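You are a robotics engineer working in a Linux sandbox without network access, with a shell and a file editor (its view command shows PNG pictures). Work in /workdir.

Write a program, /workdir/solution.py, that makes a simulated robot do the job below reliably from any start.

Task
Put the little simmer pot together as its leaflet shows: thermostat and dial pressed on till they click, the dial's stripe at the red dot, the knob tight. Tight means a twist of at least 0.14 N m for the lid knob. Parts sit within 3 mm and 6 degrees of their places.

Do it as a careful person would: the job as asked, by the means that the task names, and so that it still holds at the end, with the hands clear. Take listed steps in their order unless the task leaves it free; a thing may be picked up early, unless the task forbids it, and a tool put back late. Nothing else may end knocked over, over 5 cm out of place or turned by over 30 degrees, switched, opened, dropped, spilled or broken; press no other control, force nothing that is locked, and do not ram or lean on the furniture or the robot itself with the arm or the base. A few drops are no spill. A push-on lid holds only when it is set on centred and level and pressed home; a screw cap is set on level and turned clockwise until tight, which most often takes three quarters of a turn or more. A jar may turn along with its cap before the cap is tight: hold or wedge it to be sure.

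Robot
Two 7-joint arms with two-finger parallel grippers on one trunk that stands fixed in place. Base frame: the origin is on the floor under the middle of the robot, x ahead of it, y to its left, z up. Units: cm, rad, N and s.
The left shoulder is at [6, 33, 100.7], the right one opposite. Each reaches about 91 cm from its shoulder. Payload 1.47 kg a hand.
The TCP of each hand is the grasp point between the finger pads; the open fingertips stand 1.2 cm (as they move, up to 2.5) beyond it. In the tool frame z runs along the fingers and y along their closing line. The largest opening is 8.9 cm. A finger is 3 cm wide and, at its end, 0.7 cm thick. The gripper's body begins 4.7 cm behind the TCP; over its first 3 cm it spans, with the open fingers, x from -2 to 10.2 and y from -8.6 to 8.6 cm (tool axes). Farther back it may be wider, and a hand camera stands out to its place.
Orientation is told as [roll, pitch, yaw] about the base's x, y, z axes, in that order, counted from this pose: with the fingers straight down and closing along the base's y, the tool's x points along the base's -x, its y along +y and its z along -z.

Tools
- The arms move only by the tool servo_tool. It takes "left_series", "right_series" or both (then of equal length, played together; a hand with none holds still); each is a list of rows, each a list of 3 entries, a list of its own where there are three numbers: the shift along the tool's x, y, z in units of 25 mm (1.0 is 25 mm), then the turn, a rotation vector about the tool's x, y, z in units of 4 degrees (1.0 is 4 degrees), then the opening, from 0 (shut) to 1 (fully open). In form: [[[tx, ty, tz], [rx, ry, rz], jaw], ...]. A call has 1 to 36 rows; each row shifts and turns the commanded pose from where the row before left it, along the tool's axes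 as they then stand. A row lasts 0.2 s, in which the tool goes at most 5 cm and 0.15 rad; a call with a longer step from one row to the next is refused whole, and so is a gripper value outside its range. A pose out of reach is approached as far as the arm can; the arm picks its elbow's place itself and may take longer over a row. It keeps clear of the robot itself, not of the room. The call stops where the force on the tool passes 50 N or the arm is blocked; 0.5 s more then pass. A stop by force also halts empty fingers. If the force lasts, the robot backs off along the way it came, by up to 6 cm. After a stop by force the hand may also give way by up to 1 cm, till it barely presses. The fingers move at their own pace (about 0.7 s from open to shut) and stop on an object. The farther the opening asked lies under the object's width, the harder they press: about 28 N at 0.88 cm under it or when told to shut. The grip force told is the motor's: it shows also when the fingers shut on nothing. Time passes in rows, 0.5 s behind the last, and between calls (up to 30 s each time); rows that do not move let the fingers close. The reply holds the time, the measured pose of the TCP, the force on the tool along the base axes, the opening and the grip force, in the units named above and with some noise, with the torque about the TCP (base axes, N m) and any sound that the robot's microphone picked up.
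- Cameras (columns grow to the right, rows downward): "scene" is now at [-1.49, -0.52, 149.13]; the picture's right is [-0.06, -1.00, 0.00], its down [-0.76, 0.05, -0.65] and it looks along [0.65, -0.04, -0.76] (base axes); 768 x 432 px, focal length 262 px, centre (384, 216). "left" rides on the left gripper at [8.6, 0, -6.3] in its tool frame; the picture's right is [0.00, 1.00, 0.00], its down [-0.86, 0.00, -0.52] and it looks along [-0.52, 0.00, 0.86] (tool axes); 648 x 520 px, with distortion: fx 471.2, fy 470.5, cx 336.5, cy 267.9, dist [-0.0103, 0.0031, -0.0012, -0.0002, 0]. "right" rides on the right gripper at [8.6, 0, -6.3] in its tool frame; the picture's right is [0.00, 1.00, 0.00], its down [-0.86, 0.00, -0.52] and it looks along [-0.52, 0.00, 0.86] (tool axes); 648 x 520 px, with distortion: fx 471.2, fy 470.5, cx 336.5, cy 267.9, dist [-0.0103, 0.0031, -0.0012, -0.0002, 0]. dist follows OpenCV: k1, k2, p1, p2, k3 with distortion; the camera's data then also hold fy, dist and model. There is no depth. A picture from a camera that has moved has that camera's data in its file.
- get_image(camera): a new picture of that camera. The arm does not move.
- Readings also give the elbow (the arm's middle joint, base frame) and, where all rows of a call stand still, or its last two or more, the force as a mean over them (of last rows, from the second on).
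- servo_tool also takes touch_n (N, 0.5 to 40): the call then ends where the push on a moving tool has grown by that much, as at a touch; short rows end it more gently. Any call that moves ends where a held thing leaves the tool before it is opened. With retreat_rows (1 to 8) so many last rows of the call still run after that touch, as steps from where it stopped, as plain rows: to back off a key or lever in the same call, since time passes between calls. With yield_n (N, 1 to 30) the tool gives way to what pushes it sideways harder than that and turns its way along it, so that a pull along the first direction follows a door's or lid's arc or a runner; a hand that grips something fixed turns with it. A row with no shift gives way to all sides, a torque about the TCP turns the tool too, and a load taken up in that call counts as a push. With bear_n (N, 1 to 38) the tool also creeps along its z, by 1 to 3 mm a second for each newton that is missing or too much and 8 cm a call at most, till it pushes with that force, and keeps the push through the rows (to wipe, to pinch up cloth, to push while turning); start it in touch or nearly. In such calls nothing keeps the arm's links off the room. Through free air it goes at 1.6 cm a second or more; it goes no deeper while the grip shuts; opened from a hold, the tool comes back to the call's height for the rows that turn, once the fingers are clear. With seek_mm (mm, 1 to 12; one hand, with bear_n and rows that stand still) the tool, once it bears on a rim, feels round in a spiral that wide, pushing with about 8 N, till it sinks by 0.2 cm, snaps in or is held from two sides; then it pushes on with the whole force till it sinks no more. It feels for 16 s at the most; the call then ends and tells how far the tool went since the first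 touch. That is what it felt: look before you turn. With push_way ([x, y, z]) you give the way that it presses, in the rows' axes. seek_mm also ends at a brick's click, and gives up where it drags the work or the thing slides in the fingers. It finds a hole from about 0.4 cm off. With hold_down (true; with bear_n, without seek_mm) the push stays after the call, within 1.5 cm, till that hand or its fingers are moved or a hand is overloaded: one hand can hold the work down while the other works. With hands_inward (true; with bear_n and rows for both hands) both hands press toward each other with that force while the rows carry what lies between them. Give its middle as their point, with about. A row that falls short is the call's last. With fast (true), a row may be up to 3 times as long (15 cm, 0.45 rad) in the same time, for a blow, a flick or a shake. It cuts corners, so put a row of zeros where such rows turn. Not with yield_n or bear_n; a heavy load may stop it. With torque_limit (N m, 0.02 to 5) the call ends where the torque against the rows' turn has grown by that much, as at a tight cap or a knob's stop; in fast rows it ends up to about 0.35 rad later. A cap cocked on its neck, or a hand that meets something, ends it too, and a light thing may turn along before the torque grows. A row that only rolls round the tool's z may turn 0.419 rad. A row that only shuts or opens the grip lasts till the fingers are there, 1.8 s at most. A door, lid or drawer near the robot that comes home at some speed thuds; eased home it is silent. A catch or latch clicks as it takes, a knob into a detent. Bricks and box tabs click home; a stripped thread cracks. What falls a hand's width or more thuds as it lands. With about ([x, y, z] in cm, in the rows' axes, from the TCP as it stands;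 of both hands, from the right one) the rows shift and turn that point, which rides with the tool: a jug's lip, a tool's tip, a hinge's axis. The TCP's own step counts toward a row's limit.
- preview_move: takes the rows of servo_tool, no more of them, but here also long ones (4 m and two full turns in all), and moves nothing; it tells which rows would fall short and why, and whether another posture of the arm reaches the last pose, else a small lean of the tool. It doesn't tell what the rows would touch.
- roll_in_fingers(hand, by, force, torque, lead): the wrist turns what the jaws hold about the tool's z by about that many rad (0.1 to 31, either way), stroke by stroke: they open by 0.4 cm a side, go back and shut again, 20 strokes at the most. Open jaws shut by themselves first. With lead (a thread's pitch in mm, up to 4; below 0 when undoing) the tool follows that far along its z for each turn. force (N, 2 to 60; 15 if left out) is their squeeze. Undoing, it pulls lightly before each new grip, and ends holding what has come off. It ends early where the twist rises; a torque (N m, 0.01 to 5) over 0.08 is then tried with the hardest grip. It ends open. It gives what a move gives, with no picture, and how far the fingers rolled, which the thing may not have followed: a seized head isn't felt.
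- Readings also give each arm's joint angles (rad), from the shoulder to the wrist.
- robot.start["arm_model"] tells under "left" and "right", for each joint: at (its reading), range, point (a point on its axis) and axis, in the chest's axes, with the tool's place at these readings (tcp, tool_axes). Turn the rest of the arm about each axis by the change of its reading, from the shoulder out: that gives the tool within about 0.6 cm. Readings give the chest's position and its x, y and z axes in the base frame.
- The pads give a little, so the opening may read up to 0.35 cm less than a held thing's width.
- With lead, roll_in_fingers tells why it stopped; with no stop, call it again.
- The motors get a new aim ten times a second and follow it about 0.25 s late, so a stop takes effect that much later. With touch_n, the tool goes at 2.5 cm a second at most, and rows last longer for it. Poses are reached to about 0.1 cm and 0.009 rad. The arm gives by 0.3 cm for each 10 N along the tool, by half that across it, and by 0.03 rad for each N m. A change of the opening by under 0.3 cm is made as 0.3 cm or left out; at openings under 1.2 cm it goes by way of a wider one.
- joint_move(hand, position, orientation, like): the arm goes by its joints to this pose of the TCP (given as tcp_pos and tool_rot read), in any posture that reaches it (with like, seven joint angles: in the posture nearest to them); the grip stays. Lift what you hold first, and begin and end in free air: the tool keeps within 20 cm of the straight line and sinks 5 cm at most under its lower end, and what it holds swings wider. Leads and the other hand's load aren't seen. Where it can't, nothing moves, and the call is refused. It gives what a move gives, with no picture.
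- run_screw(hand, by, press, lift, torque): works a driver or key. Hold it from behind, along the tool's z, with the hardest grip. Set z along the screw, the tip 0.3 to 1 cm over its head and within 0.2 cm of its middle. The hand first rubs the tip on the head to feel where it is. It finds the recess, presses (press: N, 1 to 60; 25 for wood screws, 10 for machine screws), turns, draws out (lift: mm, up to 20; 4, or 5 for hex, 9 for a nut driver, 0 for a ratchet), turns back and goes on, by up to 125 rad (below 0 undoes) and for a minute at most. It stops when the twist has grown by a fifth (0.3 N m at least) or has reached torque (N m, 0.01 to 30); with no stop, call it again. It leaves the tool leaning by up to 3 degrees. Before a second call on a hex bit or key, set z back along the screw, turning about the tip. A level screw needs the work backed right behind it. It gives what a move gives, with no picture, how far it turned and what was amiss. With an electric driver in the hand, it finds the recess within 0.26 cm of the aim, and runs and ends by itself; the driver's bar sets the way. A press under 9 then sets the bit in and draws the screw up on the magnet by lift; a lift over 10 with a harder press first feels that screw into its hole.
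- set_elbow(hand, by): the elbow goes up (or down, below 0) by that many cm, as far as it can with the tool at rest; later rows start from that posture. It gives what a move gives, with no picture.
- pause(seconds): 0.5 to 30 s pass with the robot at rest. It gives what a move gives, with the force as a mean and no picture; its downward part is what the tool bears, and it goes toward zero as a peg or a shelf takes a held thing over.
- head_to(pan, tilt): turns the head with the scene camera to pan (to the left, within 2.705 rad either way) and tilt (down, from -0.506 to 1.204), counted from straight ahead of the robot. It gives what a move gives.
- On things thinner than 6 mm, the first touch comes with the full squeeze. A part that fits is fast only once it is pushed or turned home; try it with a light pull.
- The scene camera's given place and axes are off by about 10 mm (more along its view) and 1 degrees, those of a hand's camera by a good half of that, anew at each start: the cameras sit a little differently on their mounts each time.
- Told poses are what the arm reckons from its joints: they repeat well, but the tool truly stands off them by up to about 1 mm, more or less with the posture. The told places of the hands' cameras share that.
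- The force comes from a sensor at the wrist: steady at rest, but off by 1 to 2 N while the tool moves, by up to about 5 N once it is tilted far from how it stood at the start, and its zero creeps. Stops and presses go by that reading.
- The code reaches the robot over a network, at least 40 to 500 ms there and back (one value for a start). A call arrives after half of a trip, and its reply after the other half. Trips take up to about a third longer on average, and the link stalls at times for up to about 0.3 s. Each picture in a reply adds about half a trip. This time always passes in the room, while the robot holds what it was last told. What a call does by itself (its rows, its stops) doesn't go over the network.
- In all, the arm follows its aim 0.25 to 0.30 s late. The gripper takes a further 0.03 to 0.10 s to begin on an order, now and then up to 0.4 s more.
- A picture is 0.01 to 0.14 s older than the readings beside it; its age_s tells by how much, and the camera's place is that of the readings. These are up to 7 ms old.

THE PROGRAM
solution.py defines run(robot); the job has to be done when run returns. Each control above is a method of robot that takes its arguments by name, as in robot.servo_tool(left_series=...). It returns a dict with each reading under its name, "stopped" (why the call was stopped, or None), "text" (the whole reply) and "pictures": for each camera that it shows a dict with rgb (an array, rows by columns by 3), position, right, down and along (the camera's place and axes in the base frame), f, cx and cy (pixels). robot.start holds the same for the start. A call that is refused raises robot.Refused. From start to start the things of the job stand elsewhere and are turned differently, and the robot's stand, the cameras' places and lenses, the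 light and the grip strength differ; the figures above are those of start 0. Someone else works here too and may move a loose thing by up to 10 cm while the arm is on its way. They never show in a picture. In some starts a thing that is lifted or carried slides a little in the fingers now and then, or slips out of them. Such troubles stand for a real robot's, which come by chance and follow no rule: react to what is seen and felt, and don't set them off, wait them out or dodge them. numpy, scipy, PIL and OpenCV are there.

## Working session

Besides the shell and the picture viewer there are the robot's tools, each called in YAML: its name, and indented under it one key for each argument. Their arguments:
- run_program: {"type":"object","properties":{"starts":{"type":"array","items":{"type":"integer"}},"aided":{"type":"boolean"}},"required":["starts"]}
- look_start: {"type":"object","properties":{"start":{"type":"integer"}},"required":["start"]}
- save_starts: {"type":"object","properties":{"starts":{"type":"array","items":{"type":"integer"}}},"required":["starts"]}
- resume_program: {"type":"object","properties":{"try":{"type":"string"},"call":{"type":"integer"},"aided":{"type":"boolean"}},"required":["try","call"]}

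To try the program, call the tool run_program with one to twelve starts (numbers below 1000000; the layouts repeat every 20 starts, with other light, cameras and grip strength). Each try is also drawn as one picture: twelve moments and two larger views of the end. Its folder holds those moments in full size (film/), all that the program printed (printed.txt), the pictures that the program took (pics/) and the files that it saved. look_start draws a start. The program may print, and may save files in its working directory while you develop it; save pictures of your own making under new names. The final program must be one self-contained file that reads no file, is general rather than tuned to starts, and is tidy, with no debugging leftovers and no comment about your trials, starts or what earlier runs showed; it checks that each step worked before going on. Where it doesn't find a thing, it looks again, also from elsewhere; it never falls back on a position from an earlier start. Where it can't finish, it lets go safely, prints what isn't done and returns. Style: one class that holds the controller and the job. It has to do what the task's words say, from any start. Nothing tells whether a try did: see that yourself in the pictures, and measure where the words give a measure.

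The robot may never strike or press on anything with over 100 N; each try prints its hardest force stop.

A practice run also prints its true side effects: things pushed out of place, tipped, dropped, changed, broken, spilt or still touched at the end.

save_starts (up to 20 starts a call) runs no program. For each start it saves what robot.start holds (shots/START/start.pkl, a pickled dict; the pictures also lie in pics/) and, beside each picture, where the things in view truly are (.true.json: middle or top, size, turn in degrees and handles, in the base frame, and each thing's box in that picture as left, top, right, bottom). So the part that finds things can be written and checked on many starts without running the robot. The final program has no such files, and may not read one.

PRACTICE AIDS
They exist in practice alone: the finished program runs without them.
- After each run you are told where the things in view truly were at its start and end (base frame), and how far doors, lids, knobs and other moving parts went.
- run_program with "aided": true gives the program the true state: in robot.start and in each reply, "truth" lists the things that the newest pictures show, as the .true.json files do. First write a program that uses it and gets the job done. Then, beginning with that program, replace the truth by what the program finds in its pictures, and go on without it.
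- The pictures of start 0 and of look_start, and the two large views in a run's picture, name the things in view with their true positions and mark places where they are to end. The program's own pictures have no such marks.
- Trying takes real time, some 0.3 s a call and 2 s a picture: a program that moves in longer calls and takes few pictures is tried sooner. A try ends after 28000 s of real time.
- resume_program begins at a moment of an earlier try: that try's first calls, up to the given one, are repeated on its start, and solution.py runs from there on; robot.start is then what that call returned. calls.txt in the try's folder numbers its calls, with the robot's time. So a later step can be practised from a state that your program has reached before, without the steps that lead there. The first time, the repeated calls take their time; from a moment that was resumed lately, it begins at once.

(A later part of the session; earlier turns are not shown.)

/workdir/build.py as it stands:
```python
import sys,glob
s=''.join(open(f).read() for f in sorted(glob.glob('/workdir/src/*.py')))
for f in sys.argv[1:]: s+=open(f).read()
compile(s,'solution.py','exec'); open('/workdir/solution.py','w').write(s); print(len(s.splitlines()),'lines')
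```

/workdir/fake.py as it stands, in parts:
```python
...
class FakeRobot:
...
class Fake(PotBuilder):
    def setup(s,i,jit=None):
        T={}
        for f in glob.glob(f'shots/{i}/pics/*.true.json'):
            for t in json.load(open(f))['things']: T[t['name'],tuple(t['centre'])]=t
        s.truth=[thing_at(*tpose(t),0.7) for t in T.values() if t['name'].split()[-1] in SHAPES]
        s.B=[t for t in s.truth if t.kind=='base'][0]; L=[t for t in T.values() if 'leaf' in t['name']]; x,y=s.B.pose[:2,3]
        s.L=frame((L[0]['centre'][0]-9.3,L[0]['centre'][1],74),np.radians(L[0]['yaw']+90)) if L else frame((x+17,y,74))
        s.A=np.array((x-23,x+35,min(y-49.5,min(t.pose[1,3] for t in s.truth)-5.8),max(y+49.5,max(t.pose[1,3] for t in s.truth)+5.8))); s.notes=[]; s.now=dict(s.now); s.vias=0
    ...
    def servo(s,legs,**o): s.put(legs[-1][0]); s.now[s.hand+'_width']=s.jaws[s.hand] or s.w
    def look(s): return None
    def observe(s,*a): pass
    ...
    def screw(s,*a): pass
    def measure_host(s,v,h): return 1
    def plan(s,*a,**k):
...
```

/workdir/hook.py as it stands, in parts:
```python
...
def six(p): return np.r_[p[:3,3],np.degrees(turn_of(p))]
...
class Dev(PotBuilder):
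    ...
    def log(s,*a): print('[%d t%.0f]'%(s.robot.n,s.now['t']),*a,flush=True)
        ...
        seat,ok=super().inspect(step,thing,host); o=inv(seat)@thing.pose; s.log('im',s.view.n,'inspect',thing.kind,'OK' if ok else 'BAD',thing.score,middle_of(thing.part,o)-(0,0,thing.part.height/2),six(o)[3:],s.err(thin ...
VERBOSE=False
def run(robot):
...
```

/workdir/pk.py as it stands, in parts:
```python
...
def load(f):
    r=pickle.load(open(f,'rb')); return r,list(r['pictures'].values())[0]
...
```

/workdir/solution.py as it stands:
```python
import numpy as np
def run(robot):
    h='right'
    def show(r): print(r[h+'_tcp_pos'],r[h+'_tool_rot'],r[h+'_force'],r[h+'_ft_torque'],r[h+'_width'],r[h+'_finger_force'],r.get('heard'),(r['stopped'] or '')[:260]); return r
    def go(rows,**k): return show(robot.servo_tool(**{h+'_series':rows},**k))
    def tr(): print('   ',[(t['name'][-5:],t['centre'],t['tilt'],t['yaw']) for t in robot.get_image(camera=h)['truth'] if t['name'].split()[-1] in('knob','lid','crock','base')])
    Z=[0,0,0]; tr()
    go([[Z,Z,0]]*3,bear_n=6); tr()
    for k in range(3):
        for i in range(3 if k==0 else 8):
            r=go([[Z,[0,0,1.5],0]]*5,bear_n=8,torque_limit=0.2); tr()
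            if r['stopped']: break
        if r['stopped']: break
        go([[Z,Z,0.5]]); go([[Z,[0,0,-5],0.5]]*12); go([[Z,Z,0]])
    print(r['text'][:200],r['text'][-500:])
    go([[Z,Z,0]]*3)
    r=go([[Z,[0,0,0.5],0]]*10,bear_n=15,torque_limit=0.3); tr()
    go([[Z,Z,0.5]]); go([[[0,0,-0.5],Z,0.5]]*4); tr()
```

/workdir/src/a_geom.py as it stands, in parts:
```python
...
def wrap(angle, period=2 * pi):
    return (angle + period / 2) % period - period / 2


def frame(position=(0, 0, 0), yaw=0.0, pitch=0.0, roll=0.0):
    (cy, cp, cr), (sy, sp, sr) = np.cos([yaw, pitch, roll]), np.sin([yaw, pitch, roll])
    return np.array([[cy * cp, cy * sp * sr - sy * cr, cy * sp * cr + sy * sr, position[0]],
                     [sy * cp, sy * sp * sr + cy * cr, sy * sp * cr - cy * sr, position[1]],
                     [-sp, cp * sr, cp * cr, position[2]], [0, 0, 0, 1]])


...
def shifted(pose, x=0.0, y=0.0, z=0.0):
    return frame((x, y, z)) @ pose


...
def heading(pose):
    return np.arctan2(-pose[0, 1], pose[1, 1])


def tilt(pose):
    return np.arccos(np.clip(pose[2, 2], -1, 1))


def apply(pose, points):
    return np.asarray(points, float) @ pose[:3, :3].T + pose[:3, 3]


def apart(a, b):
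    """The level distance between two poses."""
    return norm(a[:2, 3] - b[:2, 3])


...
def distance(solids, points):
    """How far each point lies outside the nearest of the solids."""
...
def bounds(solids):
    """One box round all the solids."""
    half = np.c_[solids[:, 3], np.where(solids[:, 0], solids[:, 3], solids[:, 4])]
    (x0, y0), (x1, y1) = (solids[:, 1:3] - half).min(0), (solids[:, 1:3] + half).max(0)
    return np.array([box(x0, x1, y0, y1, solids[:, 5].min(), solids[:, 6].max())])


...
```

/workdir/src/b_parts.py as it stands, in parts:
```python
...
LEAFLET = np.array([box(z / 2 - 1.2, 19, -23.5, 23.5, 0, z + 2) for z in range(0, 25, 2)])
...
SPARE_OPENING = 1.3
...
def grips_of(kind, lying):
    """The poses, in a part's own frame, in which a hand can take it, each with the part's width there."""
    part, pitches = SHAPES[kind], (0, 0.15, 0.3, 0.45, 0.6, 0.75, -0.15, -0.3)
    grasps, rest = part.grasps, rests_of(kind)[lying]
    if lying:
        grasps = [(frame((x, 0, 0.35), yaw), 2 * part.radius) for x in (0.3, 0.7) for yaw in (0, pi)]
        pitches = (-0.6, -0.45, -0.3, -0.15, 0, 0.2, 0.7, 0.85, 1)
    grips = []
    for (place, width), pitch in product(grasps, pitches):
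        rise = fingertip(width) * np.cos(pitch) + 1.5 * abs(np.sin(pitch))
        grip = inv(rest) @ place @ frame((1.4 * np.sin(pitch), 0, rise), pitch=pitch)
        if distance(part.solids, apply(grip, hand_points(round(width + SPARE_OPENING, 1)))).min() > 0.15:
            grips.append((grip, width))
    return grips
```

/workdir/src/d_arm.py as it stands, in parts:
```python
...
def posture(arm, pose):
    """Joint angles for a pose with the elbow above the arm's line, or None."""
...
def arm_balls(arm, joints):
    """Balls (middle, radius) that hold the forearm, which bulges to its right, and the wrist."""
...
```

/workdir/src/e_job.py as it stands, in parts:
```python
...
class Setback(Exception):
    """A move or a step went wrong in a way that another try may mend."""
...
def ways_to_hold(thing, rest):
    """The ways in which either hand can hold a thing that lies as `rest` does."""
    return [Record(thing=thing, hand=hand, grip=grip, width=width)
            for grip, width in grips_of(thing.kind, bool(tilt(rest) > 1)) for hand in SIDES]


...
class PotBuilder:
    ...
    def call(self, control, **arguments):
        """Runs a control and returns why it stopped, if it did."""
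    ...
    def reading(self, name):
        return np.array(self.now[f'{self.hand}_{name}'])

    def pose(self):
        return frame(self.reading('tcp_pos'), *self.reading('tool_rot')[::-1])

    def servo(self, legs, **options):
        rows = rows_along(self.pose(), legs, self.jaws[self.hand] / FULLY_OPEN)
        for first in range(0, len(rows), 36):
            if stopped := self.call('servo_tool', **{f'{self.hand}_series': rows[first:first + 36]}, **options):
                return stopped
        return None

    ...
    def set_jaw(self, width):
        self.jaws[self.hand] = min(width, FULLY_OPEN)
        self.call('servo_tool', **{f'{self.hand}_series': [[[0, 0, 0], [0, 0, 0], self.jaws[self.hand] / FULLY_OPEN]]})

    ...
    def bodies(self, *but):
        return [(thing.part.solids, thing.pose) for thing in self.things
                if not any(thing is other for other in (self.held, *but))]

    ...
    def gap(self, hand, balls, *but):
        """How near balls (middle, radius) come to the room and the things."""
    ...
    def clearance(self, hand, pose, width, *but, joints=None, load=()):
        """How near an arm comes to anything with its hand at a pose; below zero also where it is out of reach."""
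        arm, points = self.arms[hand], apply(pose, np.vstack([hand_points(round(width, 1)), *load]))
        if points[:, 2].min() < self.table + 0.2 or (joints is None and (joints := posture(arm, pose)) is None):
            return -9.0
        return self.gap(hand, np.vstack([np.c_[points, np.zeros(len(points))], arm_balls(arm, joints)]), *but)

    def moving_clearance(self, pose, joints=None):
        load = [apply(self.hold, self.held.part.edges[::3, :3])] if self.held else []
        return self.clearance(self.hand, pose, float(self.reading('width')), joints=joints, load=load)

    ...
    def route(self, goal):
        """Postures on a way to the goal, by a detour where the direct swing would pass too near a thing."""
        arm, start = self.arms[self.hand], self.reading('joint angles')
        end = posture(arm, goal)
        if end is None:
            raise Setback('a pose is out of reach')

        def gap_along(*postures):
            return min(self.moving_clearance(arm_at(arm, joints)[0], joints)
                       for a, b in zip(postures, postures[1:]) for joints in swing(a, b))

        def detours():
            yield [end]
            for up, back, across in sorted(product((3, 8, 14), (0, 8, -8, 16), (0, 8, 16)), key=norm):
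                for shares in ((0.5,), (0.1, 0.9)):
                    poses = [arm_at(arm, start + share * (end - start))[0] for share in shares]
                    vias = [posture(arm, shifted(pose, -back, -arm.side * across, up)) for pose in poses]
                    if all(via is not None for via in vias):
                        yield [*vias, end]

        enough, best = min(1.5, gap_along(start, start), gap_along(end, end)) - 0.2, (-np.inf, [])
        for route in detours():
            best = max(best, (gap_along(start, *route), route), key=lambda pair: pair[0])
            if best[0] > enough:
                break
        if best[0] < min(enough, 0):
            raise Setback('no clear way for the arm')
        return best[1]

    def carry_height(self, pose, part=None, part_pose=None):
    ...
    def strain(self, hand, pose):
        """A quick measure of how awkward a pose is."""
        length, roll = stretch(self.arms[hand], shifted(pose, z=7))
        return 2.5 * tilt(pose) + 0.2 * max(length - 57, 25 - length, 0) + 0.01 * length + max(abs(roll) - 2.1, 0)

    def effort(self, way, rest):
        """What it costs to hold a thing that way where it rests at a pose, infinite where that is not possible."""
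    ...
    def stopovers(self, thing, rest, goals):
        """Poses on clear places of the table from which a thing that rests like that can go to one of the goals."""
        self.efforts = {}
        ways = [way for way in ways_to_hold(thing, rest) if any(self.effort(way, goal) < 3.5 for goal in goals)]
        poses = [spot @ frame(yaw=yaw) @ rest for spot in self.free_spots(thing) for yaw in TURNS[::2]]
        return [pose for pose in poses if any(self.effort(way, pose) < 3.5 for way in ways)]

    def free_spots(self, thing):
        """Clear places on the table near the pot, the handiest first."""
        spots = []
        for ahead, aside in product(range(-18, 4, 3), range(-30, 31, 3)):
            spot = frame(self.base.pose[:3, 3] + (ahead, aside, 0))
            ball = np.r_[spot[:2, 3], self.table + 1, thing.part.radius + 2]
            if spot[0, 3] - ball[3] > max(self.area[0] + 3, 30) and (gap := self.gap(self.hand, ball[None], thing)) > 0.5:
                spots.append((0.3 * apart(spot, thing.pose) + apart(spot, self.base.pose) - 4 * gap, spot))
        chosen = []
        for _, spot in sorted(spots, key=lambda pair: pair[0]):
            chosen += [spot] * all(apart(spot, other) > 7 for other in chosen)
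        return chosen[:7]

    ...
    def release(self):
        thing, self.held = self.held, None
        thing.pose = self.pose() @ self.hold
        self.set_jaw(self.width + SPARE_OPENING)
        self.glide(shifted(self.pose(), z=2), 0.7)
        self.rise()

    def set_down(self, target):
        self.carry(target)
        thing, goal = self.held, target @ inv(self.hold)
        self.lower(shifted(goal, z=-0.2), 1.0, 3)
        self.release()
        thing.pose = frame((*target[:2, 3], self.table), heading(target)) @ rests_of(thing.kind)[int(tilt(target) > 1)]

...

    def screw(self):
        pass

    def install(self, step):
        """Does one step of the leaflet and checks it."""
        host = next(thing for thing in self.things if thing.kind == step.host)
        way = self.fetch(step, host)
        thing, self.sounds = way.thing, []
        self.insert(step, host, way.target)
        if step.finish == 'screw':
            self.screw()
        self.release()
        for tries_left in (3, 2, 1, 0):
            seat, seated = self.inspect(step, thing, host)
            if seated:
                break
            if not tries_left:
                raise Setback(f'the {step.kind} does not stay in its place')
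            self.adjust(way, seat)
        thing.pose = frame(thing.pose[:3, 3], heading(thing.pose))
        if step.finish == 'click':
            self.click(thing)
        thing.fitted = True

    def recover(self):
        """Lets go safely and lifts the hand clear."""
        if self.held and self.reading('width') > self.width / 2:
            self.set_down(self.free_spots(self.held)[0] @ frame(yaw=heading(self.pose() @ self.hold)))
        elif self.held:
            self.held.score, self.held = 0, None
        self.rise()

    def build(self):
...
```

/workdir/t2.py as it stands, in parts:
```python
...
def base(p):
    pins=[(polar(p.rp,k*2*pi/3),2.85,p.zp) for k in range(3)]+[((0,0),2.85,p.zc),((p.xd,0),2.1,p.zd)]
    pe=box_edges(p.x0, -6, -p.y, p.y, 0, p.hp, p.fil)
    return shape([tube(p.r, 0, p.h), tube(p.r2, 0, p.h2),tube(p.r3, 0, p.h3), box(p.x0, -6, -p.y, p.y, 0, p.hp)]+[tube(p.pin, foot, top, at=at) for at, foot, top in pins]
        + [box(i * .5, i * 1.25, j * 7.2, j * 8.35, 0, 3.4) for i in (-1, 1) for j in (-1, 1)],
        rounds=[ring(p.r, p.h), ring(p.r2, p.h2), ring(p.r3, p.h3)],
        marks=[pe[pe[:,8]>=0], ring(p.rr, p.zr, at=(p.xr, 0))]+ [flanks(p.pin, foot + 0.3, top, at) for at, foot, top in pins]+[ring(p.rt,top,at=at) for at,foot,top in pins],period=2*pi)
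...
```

```bash
cd /workdir && sed -i 's/def look(s): return None/def look(s): return Record(hand=s.pose())/; s/def measure_host(s,v,h): return 1/def measure_host(s,v,h): return 1/' fake.py && (python3 fake.py 0 1 2 3 4 5 6 7 8 9 > f1.txt 2>&1 & python3 fake.py 10 11 12 13 14 15 16 17 18 19 > f2.txt 2>&1; wait); cat f1.txt f2.txt | cut -c1-600
```

```text
0 23s dial:r0.00 c2.1 | via | shiel:l0.45 c6.6 | therm:r0.00>0.00 c2.4 | therm:r0.85>0.72 c6.8 | space:r0.00 c4.1 | space:l0.00 c2.7 | space:l0.00 c3.4 | plate:l0.00 c1.8 | shell:l0.00 c1.5 | handl:r0.00 c2.3 | handl:r0.15 c5.8 | crock:r0.00 c1.7 | lid:r0.15 c3.0 | knob:r0.15 c2.5
1 16s lookr5(6,0.1) | dial:r0.00 c2.5 | via | shiel:l0.00 c3.3 | therm:r0.70>0.87 c7.6 | space:r0.30 c4.3 | space:l0.00 c3.1 | space:l0.00 c4.0 | plate:l0.00 c1.7 | shell:l0.00 c1.5 | handl:r0.00 c2.4 | handl:r0.30 c3.0 | via | handl:l0.15 c3.3 | crock:r0.00 c2.0 | lid:r0.30 c3.6 | knob:r0.30 c3.5
2 17s lookr5(6,0.1) | dial:r0.00 c2.3 | via | shiel:l0.00 c2.9 | therm:l0.15>1.42 c6.9 | space:l0.00 c2.7 | space:l0.00 c2.6 | space:l0.00 c2.8 | plate:l0.00 c1.5 | shell:l0.00 c1.4 | handl:r0.00 c1.8 | handl:r0.00 c3.3 | crock:r0.00 c1.5 | lid:r0.30 c3.5 | knob:r0.15 c2.4 | via
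3 37s dial:r0.00 c2.6 | via | shiel:l0.00 c2.8 | therm:l0.45>0.45 c4.5 | therm:l0.00>0.00 c1.5 | via | therm:l0.30>1.27 c6.7 | via | space:l0.00 c2.8 | space:l0.00 c2.7 | space:l0.00 c3.2 | plate:l0.00 c2.2 | shell:l0.00 c1.5 | handl:r0.00 c2.3 | handl:r0.45 c4.7 | crock:r0.00 c1.3 | lid:r0.00 c1.5 | knob:r0.00 c2.0
4 33s dial:r0.00 c2.7 | shiel:l0.00 c2.9 | via | via | therm:l0.70>0.70 c6.3 | servo-out | therm:l0.30>0.97 c4.8 | therm:l0.00 c2.3 | space:l0.00 c3.0 | space:l0.00 c2.8 | space:l0.15 c4.1 | plate:l0.00 c1.8 | shell:l0.00 c1.4 | via | handl:r0.00 c1.5 | handl:r0.00 c2.8 | crock:r0.00 c1.5 | lid:r0.00 c1.7 | knob:r0.15 c2.2
5 35s lookr4(6,0.1) | lookr5(11,0.3) | via | via | dial:r0.00 c2.3 | via | shiel:l0.00 c2.8 | therm:l0.00>0.00 c1.2 | via | therm:l0.15>1.42 c6.5 | space:l0.00 c2.5 | space:l0.00 c2.7 | space:l0.30 c4.1 | plate:l0.00 c1.5 | shell:l0.00 c1.3 | handl:l0.00 c1.5 | handl:l0.30 c3.2 | crock:l0.00 c1.5 | lid:r0.15 c2.8 | via | knob:r0.15 c2.9 | via
6 22s lookr5(6,0.2) | dial:r0.00 c2.8 | shiel:l0.00 c3.1 | therm:l0.30>1.27 c6.7 | space:l0.30 c4.0 | space:l0.00 c2.9 | space:l0.00 c3.7 | plate:l0.00 c1.8 | shell:l0.00 c1.6 | handl:r0.00 c2.0 | handl:r0.00 c1.7 | handl:l0.00 c2.4 | crock:r0.00 c1.6 | lid:r0.15 c3.0 | knob:r0.15 c3.0
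7 16s lookr5(6,0.2) | dial:r0.00 c2.3 | via | shiel:l0.00 c2.8 | therm:l0.15>1.42 c6.4 | space:l0.00 c2.8 | space:l0.00 c3.0 | space:l0.00 c3.5 | plate:l0.00 c1.8 | shell:l0.00 c1.4 | handl:l0.00 c1.7 | handl:l0.00 c1.4 | crock:l0.00 c1.9 | lid:r0.15 c2.4 | knob:r0.00 c1.4
8 16s dial:r0.00 c2.9 | shiel:l0.00 c3.0 | therm:l0.00 c2.4 | space:l0.00 c3.7 | space:l0.00 c2.7 | space:l0.15 c4.3 | plate:l0.00 c1.8 | shell:l0.00 c1.5 | handl:r0.00 c1.6 | handl:r0.30 c5.0 | crock:r0.00 c1.5 | lid:r0.15 c2.8 | knob:r0.00 c1.7
9 17s lookr5(6,0.1) | via | dial:r0.15 c3.0 | via | shiel:l0.00 c3.0 | therm:l0.45>1.12 c6.9 | space:l0.00 c3.1 | space:l0.00 c2.8 | space:l0.00 c3.1 | plate:l0.00 c1.8 | shell:l0.00 c1.4 | handl:r0.00 c2.0 | handl:l0.15 c2.9 | crock:r0.00 c1.6 | lid:r0.30 c3.5 | knob:r0.00 c2.7 | via
10 22s dial:r0.30 c3.9 | shiel:l0.00 c2.8 | therm:l0.60>0.97 c6.9 | via | space:l0.00 c2.8 | space:l0.00 c3.0 | space:l0.30 c4.3 | plate:l0.00 c1.7 | shell:l0.00 c1.5 | handl:l0.00 c1.6 | handl:r0.00 c1.3 | crock:r0.00 c1.4 | lid:r0.00 c1.6 | knob:r0.30 c3.7
11 25s dial:r0.00 c2.3 | via | shiel:l0.00 c3.2 | therm:l0.15>1.12 c5.7 | therm:r0.15 c3.6 | space:r0.00 c2.7 | space:r0.00 c2.8 | space:r0.30 c4.3 | plate:r0.00 c1.5 | shell:r0.00 c1.5 | handl:r0.00 c1.6 | handl:r0.00 c2.3 | crock:r0.00 c1.5 | lid:r0.15 c3.3 | knob:r0.00 c1.3
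no clear way for the arm
SETBACK a pose is out of reach
12 10s lookr5(6,0.1) | dial:r0.00 c2.2 | via | shiel:l0.00 c3.0 | via
13 18s lookr5(6,0.2) | lookl1(5,0.0) | dial:r0.30 c5.5 | via | shiel:l0.00 c3.5 | therm:l0.15 c4.2 | space:l0.45 c4.6 | space:l0.15 c3.7 | via | space:r0.15 c4.0 | plate:l0.00 c2.4 | shell:l0.00 c2.0 | handl:r0.00 c3.2 | handl:r0.00 c1.3 | via | handl:l0.00 c2.9 | crock:r0.00 c2.7 | lid:r0.45 c4.3 | knob:r0.45 c3.9
14 24s dial:r0.15 c3.5 | shiel:l0.00 c3.0 | therm:l0.70>0.57 c4.3 | therm:l0.00 c2.4 | space:r0.00 c2.7 | space:r0.00 c2.9 | space:r0.00 c3.1 | plate:l0.00 c1.7 | shell:l0.00 c1.5 | handl:r0.00 c1.9 | handl:r0.00 c2.0 | crock:r0.00 c1.4 | lid:r0.00 c1.8 | knob:r0.00 c1.5
15 21s lookr5(6,0.1) | dial:r0.00 c2.3 | via | shiel:l0.00 c3.5 | via | therm:l0.15>1.42 c7.3 | space:l0.30 c4.6 | space:l0.00 c3.7 | space:r0.45 c5.1 | plate:l0.00 c1.8 | shell:l0.00 c1.6 | via | handl:r0.00 c2.2 | handl:r0.15 c2.4 | handl:l0.15 c3.9 | crock:r0.00 c1.9 | lid:r0.30 c3.6 | knob:r0.30 c3.4
16 23s via | lookr5(10,0.0) | dial:r0.00 c2.9 | via | via | shiel:l0.00 c2.8 | via | therm:l0.15>1.42 c6.6 | space:l0.00 c2.7 | via | space:r0.00 c3.2 | via | space:l0.30 c4.1 | plate:l0.00 c1.6 | shell:l0.00 c1.2 | handl:l0.00 c2.3 | via | handl:r0.15 c3.4 | crock:r0.00 c1.4 | via | via | lid:r0.00 c1.8 | via | knob:l0.15 c2.3
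17 33s lookr5(9,0.3) | via | dial:r0.00 c2.6 | via | shiel:l0.00 c2.8 | therm:l0.00>0.00 c1.3 | via | via | therm:r0.15>1.42 c6.7 | space:r0.00 c3.0 | via | space:l0.00 c2.8 | space:l0.15 c3.4 | plate:l0.00 c1.6 | shell:l0.00 c1.3 | handl:l0.00 c1.6 | via | handl:r0.15 c4.9 | crock:r0.00 c1.4 | lid:r0.15 c2.5 | via | via | knob:r0.15 c2.2 | via
no way to take the thermostat
no way to take the thermostat
no way to take the thermostat
no way to take the thermostat
not done thermostat
18 41s lookr5(9,0.3) | dial:l0.60 c5.8 | shiel:l0.00 c2.9
19 14s dial:r0.30 c3.6 | via | shiel:l0.00 c3.0 | therm:l0.15>1.42 c7.2 | space:l0.00 c2.9 | space:l0.00 c2.8 | space:l0.00 c3.2 | plate:l0.00 c1.6 | shell:l0.00 c1.4 | handl:r0.00 c1.5 | handl:r0.00 c2.0 | crock:r0.00 c1.4 | lid:r0.00 c1.7 | knob:r0.00 c1.8
```

```bash
cd /workdir && cat > t10.py <<'E'
import sys,traceback
src=open('fake.py').read().split('for i in map')[0]
exec(src)
i=int(sys.argv[1])
class F2(Fake):
    def install(s,step):
        try: super().install(step)
        except Setback as e:
            traceback.print_exc(limit=-6); print('at',six(s.pose()),s.hand,s.reading('joint angles'),'base',six(s.base.pose),'leaf',six(s.leaflet),s.area)
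            for t in s.things: print(t.kind,six(t.pose),end='; ')
            print(s.notes); sys.exit()
    def route(s,goal):
        try: return super().route(goal)
        except Setback: print('goal',six(goal),posture(s.arms[s.hand],goal),s.moving_clearance(goal),s.moving_clearance(s.pose(),s.reading('joint angles'))); raise
b=F2(FakeRobot(pickle.load(open(f'shots/{i}/start.pkl','rb')))); b.setup(i); b.build()
E
python3 t10.py 12 2>&1 | cut -c1-900; python3 t10.py 18 2>&1 | cut -c1-900
```

```text
Traceback (most recent call last):
  File "<string>", line 1197, in set_down
  File "<string>", line 1164, in carry
  File "<string>", line 35, in travel
  File "<string>", line 843, in travel
  File "/workdir/t10.py", line 13, in route
    try: return super().route(goal)
                ~~~~~~~~~~~~~^^^^^^
  File "<string>", line 925, in route
Setback: no clear way for the arm
goal [  49.26   27.45   89.91   81.39   21.81 -129.71] [ 1.    0.66  0.    1.6  -1.96  0.47  2.23] 3.0 0.9239579229776815
at [ 45.21  14.84  89.25  -2.17  -8.41 -28.95] right [ 0.93  0.55  0.    1.51 -0.17  1.07 -1.62] base [59.39  1.1  74.    0.    0.    4.  ] leaf [76.39  1.1  74.    0.    0.    0.  ] [ 36.39  94.39 -48.9   50.6 ]
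base [59.39  1.1  74.    0.    0.    4.  ]; shield [ 59.39   1.1   76.55   0.     0.   124.  ]; spacer [36.3 10.2 74.   0.   0.  70. ]; spacer [38.5 14.8 74.   0.   0.  70. ]; spacer [  41.5   11.1   74.     0.    -0.  -156. ]; plate [44.3 35.9 74.   0.   0.  12. ]; shell [58.5 19.5 74.   0.   0.   0. ]; handle [ 39.  -43.1  74.    0.    0.  174. ]; handle [ 42.5 -13.1  74.    0.    0.   76. ]; crock [  59.7  -19.    74.     0.    -0.  -102. ]; lid [ 55.1 -39.3  74.    0.    0.   58. ]; thermostat [  47.14   13.77   75.   -111.02   28.71  111.02]; knob [  39.1  -23.4   74.     0.    -0.  -140. ]; dial [  49.72    0.43   75.85    0.     -0.   -176.  ]; ['lookr5(6,0.1)', 'dial:r0.00 c2.2', 'via', 'shiel:l0.00 c3.0', 'via']
Traceback (most recent call last):
  File "/workdir/t10.py", line 7, in install
    try: super().install(step)
         ~~~~~~~~~~~~~~~^^^^^^
  File "<string>", line 1306, in install
  File "<string>", line 1229, in fetch
  File "<string>", line 1215, in stage
Setback: no way to take the thermostat
at [45.3   3.77 88.7   0.    0.   65.  ] left [ 0.64  0.16  0.    2.09 -0.    0.89 -1.37] base [50.69  1.25 74.    0.    0.    5.  ] leaf [61.6  7.5 74.   0.   0.  -2. ] [ 27.69  85.69 -48.25  51.4 ]
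base [50.69  1.25 74.    0.    0.    5.  ]; shield [50.69  1.25 76.55  0.    0.    5.  ]; spacer [34.1 13.8 74.   0.   0.  17. ]; spacer [  33.5   19.2   74.     0.    -0.  -132. ]; spacer [ 30.8   6.6  74.    0.    0.  121. ]; plate [  31.5   33.2   74.     0.    -0.  -102. ]; shell [48.5 19.5 74.   0.   0.   0. ]; handle [ 32.9  -5.3  74.    0.    0.  178. ]; handle [  31.8  -17.7   74.     0.    -0.  -114. ]; crock [ 58.5 -36.3  74.    0.    0.   88. ]; lid [ 37.5 -38.7  74.    0.    0.   54. ]; thermostat [  48.86   29.71   75.    119.84   14.71 -119.84]; knob [ 44.4 -18.6  74.    0.    0.  123. ]; dial [  41.03    0.41   75.85    0.     -0.   -175.  ]; ['lookr5(9,0.3)', 'dial:l0.60 c5.8', 'shiel:l0.00 c2.9']
```

```bash
cd /workdir && cat > t11.py <<'E'
import sys,traceback
src=open('fake.py').read().split('for i in map')[0]
exec(src)
i=int(sys.argv[1])
class F2(Fake):
    def stage(s,things,seats):
        t=things[0]; print([tuple(p[:2,3].round()) for p in s.free_spots(t)])
        T=s.stopovers(t,np.eye(4),seats); print(len(T),{tuple(p[:2,3].round()) for p in T})
        for w in ways_to_hold(t,t.pose):
            e=s.effort(w,t.pose)
            if e<9: p=t.pose@w.grip; print(w.hand,'yaw %.2f pitch %.2f e %.1f'%(heading(p),-np.arcsin(p[2,0]),e), 'upright tilt %.2f'%tilt(w.grip), len([1 for q in T if s.effort(w,q)<9]))
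        sys.exit()
b=F2(FakeRobot(pickle.load(open(f'shots/{i}/start.pkl','rb')))); b.setup(i); b.build()
E
python3 t11.py 18 2>&1 | sed 's/np.float64//g' | cut -c1-400
```

```text
[((48.0), (19.0)), ((42.0), (10.0)), ((45.0), (-11.0)), ((54.0), (-14.0)), ((54.0), (31.0)), ((45.0), (31.0)), ((39.0), (25.0))]
84 {((42.0), (10.0)), ((54.0), (31.0)), ((54.0), (-14.0)), ((48.0), (19.0)), ((45.0), (31.0)), ((45.0), (-11.0)), ((39.0), (25.0))}
```

```bash
cd /workdir && python3 - <<'E'
import re
def sub(f,a,b,n=1):
    s=open(f).read(); assert s.count(a)>=1,(f,a); open(f,'w').write(s.replace(a,b,n))
J='src/e_job.py'
sub('src/b_parts.py',"""for x in (0.3, 0.7) for yaw in (0, pi)]
""","""for x in (0.3, 0.7) for yaw in (0, pi)]
        grasps += [(frame((0, 0, 0.35), yaw), part.height) for yaw in (-pi / 2, pi / 2)]
""")
sub(J,"""        if points[:, 2].min() < self.table + 0.2 or (joints is None and (joints := posture(arm, pose)) is None):
            return -9.0
        return self.gap(hand, np.vstack([np.c_[points, np.zeros(len(points))], arm_balls(arm, joints)]), *but)
""","""        if points[:, 2].min() < self.table + 0.2 or (joints is None and (joints := posture(arm, pose)) is None):
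            return -9.0
        balls = arm_balls(arm, joints)
        over_table = (balls[:, 2] - balls[:, 3]).min() - self.table
        return min(over_table, self.gap(hand, np.vstack([np.c_[points, np.zeros(len(points))], balls]), *but))
""")
sub(J,"""        return 2.5 * tilt(pose) + 0.2 * max(length - 57, 25 - length, 0) + 0.01 * length + max(abs(roll) - 2.1, 0)
""","""        across = max(-SIDES[hand] * pose[1, 3] - 12, 0)
        return (2.5 * tilt(pose) + 0.2 * max(length - 57, 25 - length, 0) + 0.01 * length + max(abs(roll) - 2.1, 0)
                + 0.1 * across)
""")
sub(J,"""            ball = np.r_[spot[:2, 3], self.table + 1, thing.part.radius + 2]
            if spot[0, 3] - ball[3] > max(self.area[0] + 3, 30) and (gap := self.gap(self.hand, ball[None], thing)) > 0.5:
                spots.append((0.3 * apart(spot, thing.pose) + apart(spot, self.base.pose) - 4 * gap, spot))
""","""            gap = min(distance(bounds(solids), apply(inv(pose), spot[None, :3, 3]))[0]
                      for solids, pose in self.bodies(thing) + [(LEAFLET, self.leaflet)]) - thing.part.radius
            if gap > 1.5 and spot[0, 3] - thing.part.radius > max(self.area[0] + 5, 32):
                spots.append((0.3 * apart(spot, thing.pose) + apart(spot, self.base.pose) - 4 * min(gap, 5), spot))
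""")
sub(J,"product(range(-18, 4, 3), range(-30, 31, 3))","product(range(-21, 7, 3), range(-36, 37, 3))")
sub(J,"""    def screw(self):
        pass
""","""    def stroke(self):
        \"\"\"The poses through which the hand can turn the held part about its axis, in clockwise order.\"\"\"
        arm, hand, axis = self.arms[self.hand], self.pose(), frame((self.pose() @ self.hold)[:3, 3])
        sides = []
        for side in (1, -1):
            poses, joints = [], self.reading('joint angles')
            for k in range(1, 40):
                pose = axis @ frame(yaw=side * k * 0.098) @ inv(axis) @ hand
                before, joints = joints, posture(arm, pose)
                if joints is None or abs(joints[6]) > 2.3 or abs(joints - before).max() > 0.5:
                    break
                if self.clearance(self.hand, pose, self.width + SPARE_OPENING, joints=joints) < 1:
                    break
                poses.append(pose)
            sides.append(poses)
        return sides

    def screw(self, host):
        back, ahead = self.stroke()
        poses = (back[::-1] + [self.pose()] + ahead[:30])[-30:]
        todo, self.turned = ahead[:30], 0
        for _ in range(30):
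            down = apply(FLIP, -self.pose()[2, :3]).tolist()
            start = self.pose()
            drop = start[2, 3] - poses[0][2, 3]
            stopped = todo and self.servo([(shifted(pose, z=drop), 1) for pose in todo], bear_n=6, push_way=down, torque_limit=0.2)
            self.turned += -np.unwrap([0, wrap(heading(self.pose()) - heading(start))])[1]
            self.note(stopped)
            if stopped:
                self.call('pause', seconds=0.5)
                self.note('pause')
                for k in range(8):
                    axis = frame((self.pose() @ self.hold)[:3, 3])
                    s = self.servo([(axis @ frame(yaw=-0.05) @ inv(axis) @ self.pose(), 1)], bear_n=10, push_way=down)
                    self.note(s)
                    if abs(self.reading('ft_torque')[2]) > 0.3: break
                break
            self.set_jaw(self.width + SPARE_OPENING)
            drop = self.pose()[2, 3] - poses[0][2, 3]
            self.servo([(shifted(pose, z=drop), 1) for pose in poses[::-1] if True][len(poses) - len(poses):])
            self.set_jaw(0)
            todo = poses[1:]
""")
sub(J,"            self.screw()\n","            self.screw(host)\n")
sub(J,"""        if self.held and self.reading('width') > self.width / 2:
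            self.set_down(self.free_spots(self.held)[0] @ frame(yaw=heading(self.pose() @ self.hold)))
""","""        if self.held and self.reading('width') > self.width / 2:
            if apart(self.pose() @ self.hold, self.held.pose) + (self.pose() @ self.hold - self.held.pose)[2, 3] < 1:
                self.release()
            else:
                self.set_down(self.held.pose)
""")
sub('hook.py',"VERBOSE=False","""    def note(s,stopped):
        s.log('screw',str(stopped)[:150],'turned %.2f'%s.turned,six(s.pose()),'F',s.reading('force'),'T',s.now[s.hand+'_ft_torque'],'w',s.reading('width'),list(s.now.get('pictures') or []),[(t['name'][-4:],t['foot_top_z'],t['yaw']) for t in (s.robot.get_image(camera='scene').get('truth') or []) if t['name'].split()[-1] in('knob','lid','crock')])
VERBOSE=False""")
E
(python3 fake.py 0 1 2 3 4 5 6 7 8 9 > f1.txt 2>&1 & python3 fake.py 10 11 12 13 14 15 16 17 18 19 > f2.txt 2>&1; wait); cat f1.txt f2.txt | sed 's/ | via//g; s/ | \(space\|plate\|shell\|crock\|shiel\|lid\|dial\):[^|]*/ /g; s/  */ /g' | sed 's/| \(space\|plate\|shell\|crock\|shiel\|lid\|dial\):[^|]*//g' | cut -c1-300
```

```text
0 26s dial:r0.00 c2.1 | therm:l0.15>0.15 c1.6 | therm:l0.30>1.27 c6.9 | handl:r0.00 c2.3 | handl:r0.15 c5.8 | knob:r0.15 c2.5
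1 16s lookr5(6,0.1) | therm:r0.70>0.87 c7.6 | handl:r0.00 c2.4 | handl:r0.30 c2.9 | handl:l0.15 c3.2 | knob:r0.30 c3.5
2 16s lookr5(6,0.1) | therm:l0.15>1.42 c6.9 | handl:r0.00 c1.8 | handl:r0.00 c3.3 | knob:r0.15 c2.4
3 29s dial:r0.00 c2.6 | therm:l0.15>0.15 c2.0 | therm:r0.45>1.12 c7.3 | handl:r0.00 c2.3 | handl:r0.45 c4.7 | knob:r0.00 c2.0
4 27s dial:r0.00 c2.7 | therm:l0.30>0.30 c3.1 | therm:r1.00>0.57 c7.8 | handl:r0.00 c1.5 | handl:r0.00 c2.8 | knob:r0.15 c2.2
5 32s lookr4(6,0.1) | lookr5(11,0.3) | therm:l0.00>0.00 c1.3 | therm:l0.70>0.87 c7.1 | handl:l0.00 c1.5 | handl:l0.30 c4.0 | knob:r0.15 c2.9
6 22s lookr5(6,0.2) | therm:l0.30>1.27 c6.7 | handl:r0.00 c2.0 | handl:r0.00 c1.7 | handl:l0.00 c3.5 | knob:r0.15 c3.0
7 16s lookr5(6,0.2) | therm:l0.15>1.42 c6.4 | handl:l0.00 c1.8 | handl:l0.00 c1.4 | knob:r0.00 c1.4
8 15s dial:r0.00 c2.9 | therm:l0.00 c2.4 | handl:r0.00 c1.6 | handl:r0.30 c5.0 | knob:r0.00 c1.7
9 16s lookr5(6,0.1) | therm:l0.45>1.12 c6.9 | handl:r0.00 c2.0 | handl:r0.15 c3.8 | knob:r0.15 c2.6
10 20s dial:r0.30 c3.9 | therm:l0.60>0.97 c6.9 | handl:l0.00 c1.6 | handl:r0.00 c1.3 | knob:r0.30 c3.7
11 22s dial:r0.00 c2.3 | therm:l0.15>1.12 c5.4 | therm:l0.15 c4.4 | handl:r0.00 c1.6 | handl:r0.00 c2.3 | knob:r0.00 c1.3
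12 23s lookr5(6,0.1) | therm:r0.15>1.12 c7.2 | therm:r0.00 c3.0 | handl:r0.00 c1.7 | handl:r0.30 c3.6 | handl:r0.00 c3.5 | knob:r0.00 c2.3
13 18s lookr5(6,0.2) | lookl1(5,0.0) | therm:l0.15 c4.2 | handl:r0.00 c3.2 | handl:r0.00 c2.2 | handl:l0.15 c4.7 | knob:r0.45 c3.9
14 24s dial:r0.15 c3.5 | therm:l0.70>0.57 c4.2 | therm:l0.00 c2.5 | handl:r0.00 c1.9 | handl:r0.00 c2.0 | knob:r0.00 c1.5
15 20s lookr5(6,0.1) | therm:l0.15>1.42 c7.3 | handl:r0.00 c2.2 | handl:r0.15 c2.3 | handl:r0.45 c5.6 | knob:r0.30 c3.4
16 21s via | lookr5(10,0.0) | therm:l0.15>1.42 c6.6 | handl:l0.00 c2.7 | handl:r0.15 c3.4 | knob:l0.15 c3.0
no clear way for the arm
no clear way for the arm
no clear way for the arm
no clear way for the arm
not done thermostat
SETBACK no clear way for the arm
17 36s lookr5(9,0.3) | therm:l0.00>0.00 c1.1 | therm:r0.30>1.27 c6.9 | therm:r0.85>0.72 c7.1 | therm:r0.85>0.72 c7.3 | therm:r1.00>0.57 c6.9
18 26s lookr5(9,0.3) | therm:l0.15>0.15 c3.1 | therm:l0.70>0.87 c6.9 | handl:l0.00 c1.6 | handl:l0.15 c3.0 | knob:r0.00 c1.3
19 13s dial:r0.30 c3.6 | therm:l0.15>1.42 c7.2 | handl:r0.00 c1.5 | handl:r0.00 c2.0 | knob:r0.00 c1.8
```

```bash
cd /workdir && python3 t10.py 17 2>&1 | cut -c1-900 | tail -8
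```

```text
  File "/workdir/t10.py", line 13, in route
    try: return super().route(goal)
                ~~~~~~~~~~~~~^^^^^^
  File "<string>", line 928, in route
Setback: no clear way for the arm
goal [ 48.11   2.56  89.61 -85.88  31.26 116.46] [ 1.12  0.62  0.    1.75 -1.19  1.52  2.4 ] 3.0 0.8924193144265757
at [ 37.95  13.06  89.39  -4.5  -16.79 -29.77] right [ 1.07  0.38  0.    1.78 -0.35  1.02 -1.36] base [49.79  1.15 74.    0.    0.    5.  ] leaf [66.79  1.15 74.    0.    0.    0.  ] [ 26.79  84.79 -48.35  50.65]
base [49.79  1.15 74.    0.    0.    5.  ]; shield [ 49.79   1.15  76.55   0.     0.   125.  ]; spacer [ 28.3  15.3  74.    0.    0.  -26. ]; spacer [ 31.1  21.4  74.    0.    0.  132. ]; spacer [36.5 23.5 74.   0.   0.  54. ]; plate [33.2 36.6 74.   0.   0.  94. ]; shell [50.7 19.9 74.   0.   0.  -1. ]; handle [  30.4  -12.    74.     0.    -0.  -106. ]; handle [ 27.7 -30.7  74.    0.    0.  -33. ]; crock [ 49.4 -18.   74.    0.    0.  -88. ]; lid [ 53.7 -37.5  74.    0.    0.  151. ]; thermostat [  40.03   11.86   74.99 -110.4    29.58  110.4 ]; knob [  34.6  -28.8   74.     0.    -0.  -117. ]; dial [  40.13    0.31   75.85    0.     -0.   -175.  ]; ['lookr5(9,0.3)', 'via', 'dial:r0.00 c2.6', 'via', 'shiel:l0.00 c2.8', 'therm:l0.00>0.00 c1.1', 'via']
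```

```bash
cd /workdir && python3 - <<'E'
def sub(f,a,b,n=1):
    s=open(f).read(); assert s.count(a)>=1,(f,a); open(f,'w').write(s.replace(a,b,n))
J='src/e_job.py'
sub(J,"product((3, 8, 14), (0, 8, -8, 16), (0, 8, 16))","product((2, 8, 14), (0, 8, -8, 16), (0, 8, -8, 16))")
sub(J,"""            best = max(best, (gap_along(start, *route), route), key=lambda pair: pair[0])
            if best[0] > enough:
                break
        if best[0] < min(enough, 0):
            raise Setback('no clear way for the arm')
        return best[1]
""","""            if (gap := gap_along(start, *route)) > widest:
                widest, best = gap, route
            if widest > enough:
                break
        if widest < min(enough, 0):
            raise Setback('no clear way for the arm')
        return best
""")
sub(J,"""        enough, best = min(1.5, gap_along(start, start), gap_along(end, end)) - 0.2, (-np.inf, [])
""","""        enough, widest, best = min(1.5, gap_along(start, start), gap_along(end, end)) - 0.2, -np.inf, None
""")
E
python3 fake.py 17 | cut -c1-400; python3 build.py hook.py
```

```text
17 28s lookr5(9,0.3) | via | dial:r0.00 c2.6 | via | shiel:l0.00 c2.8 | therm:l0.00>0.00 c1.1 | via | via | therm:r0.30>1.27 c6.9 | via | space:r0.00 c3.4 | via | space:l0.00 c2.8 | space:l0.15 c3.4 | plate:l0.00 c1.6 | shell:l0.00 c1.3 | handl:l0.00 c1.6 | via | handl:r0.15 c4.9 | crock:r0.00 c1.4 | lid:r0.15 c2.5 | via | via | knob:r0.15 c2.2 | via
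1461 lines
```

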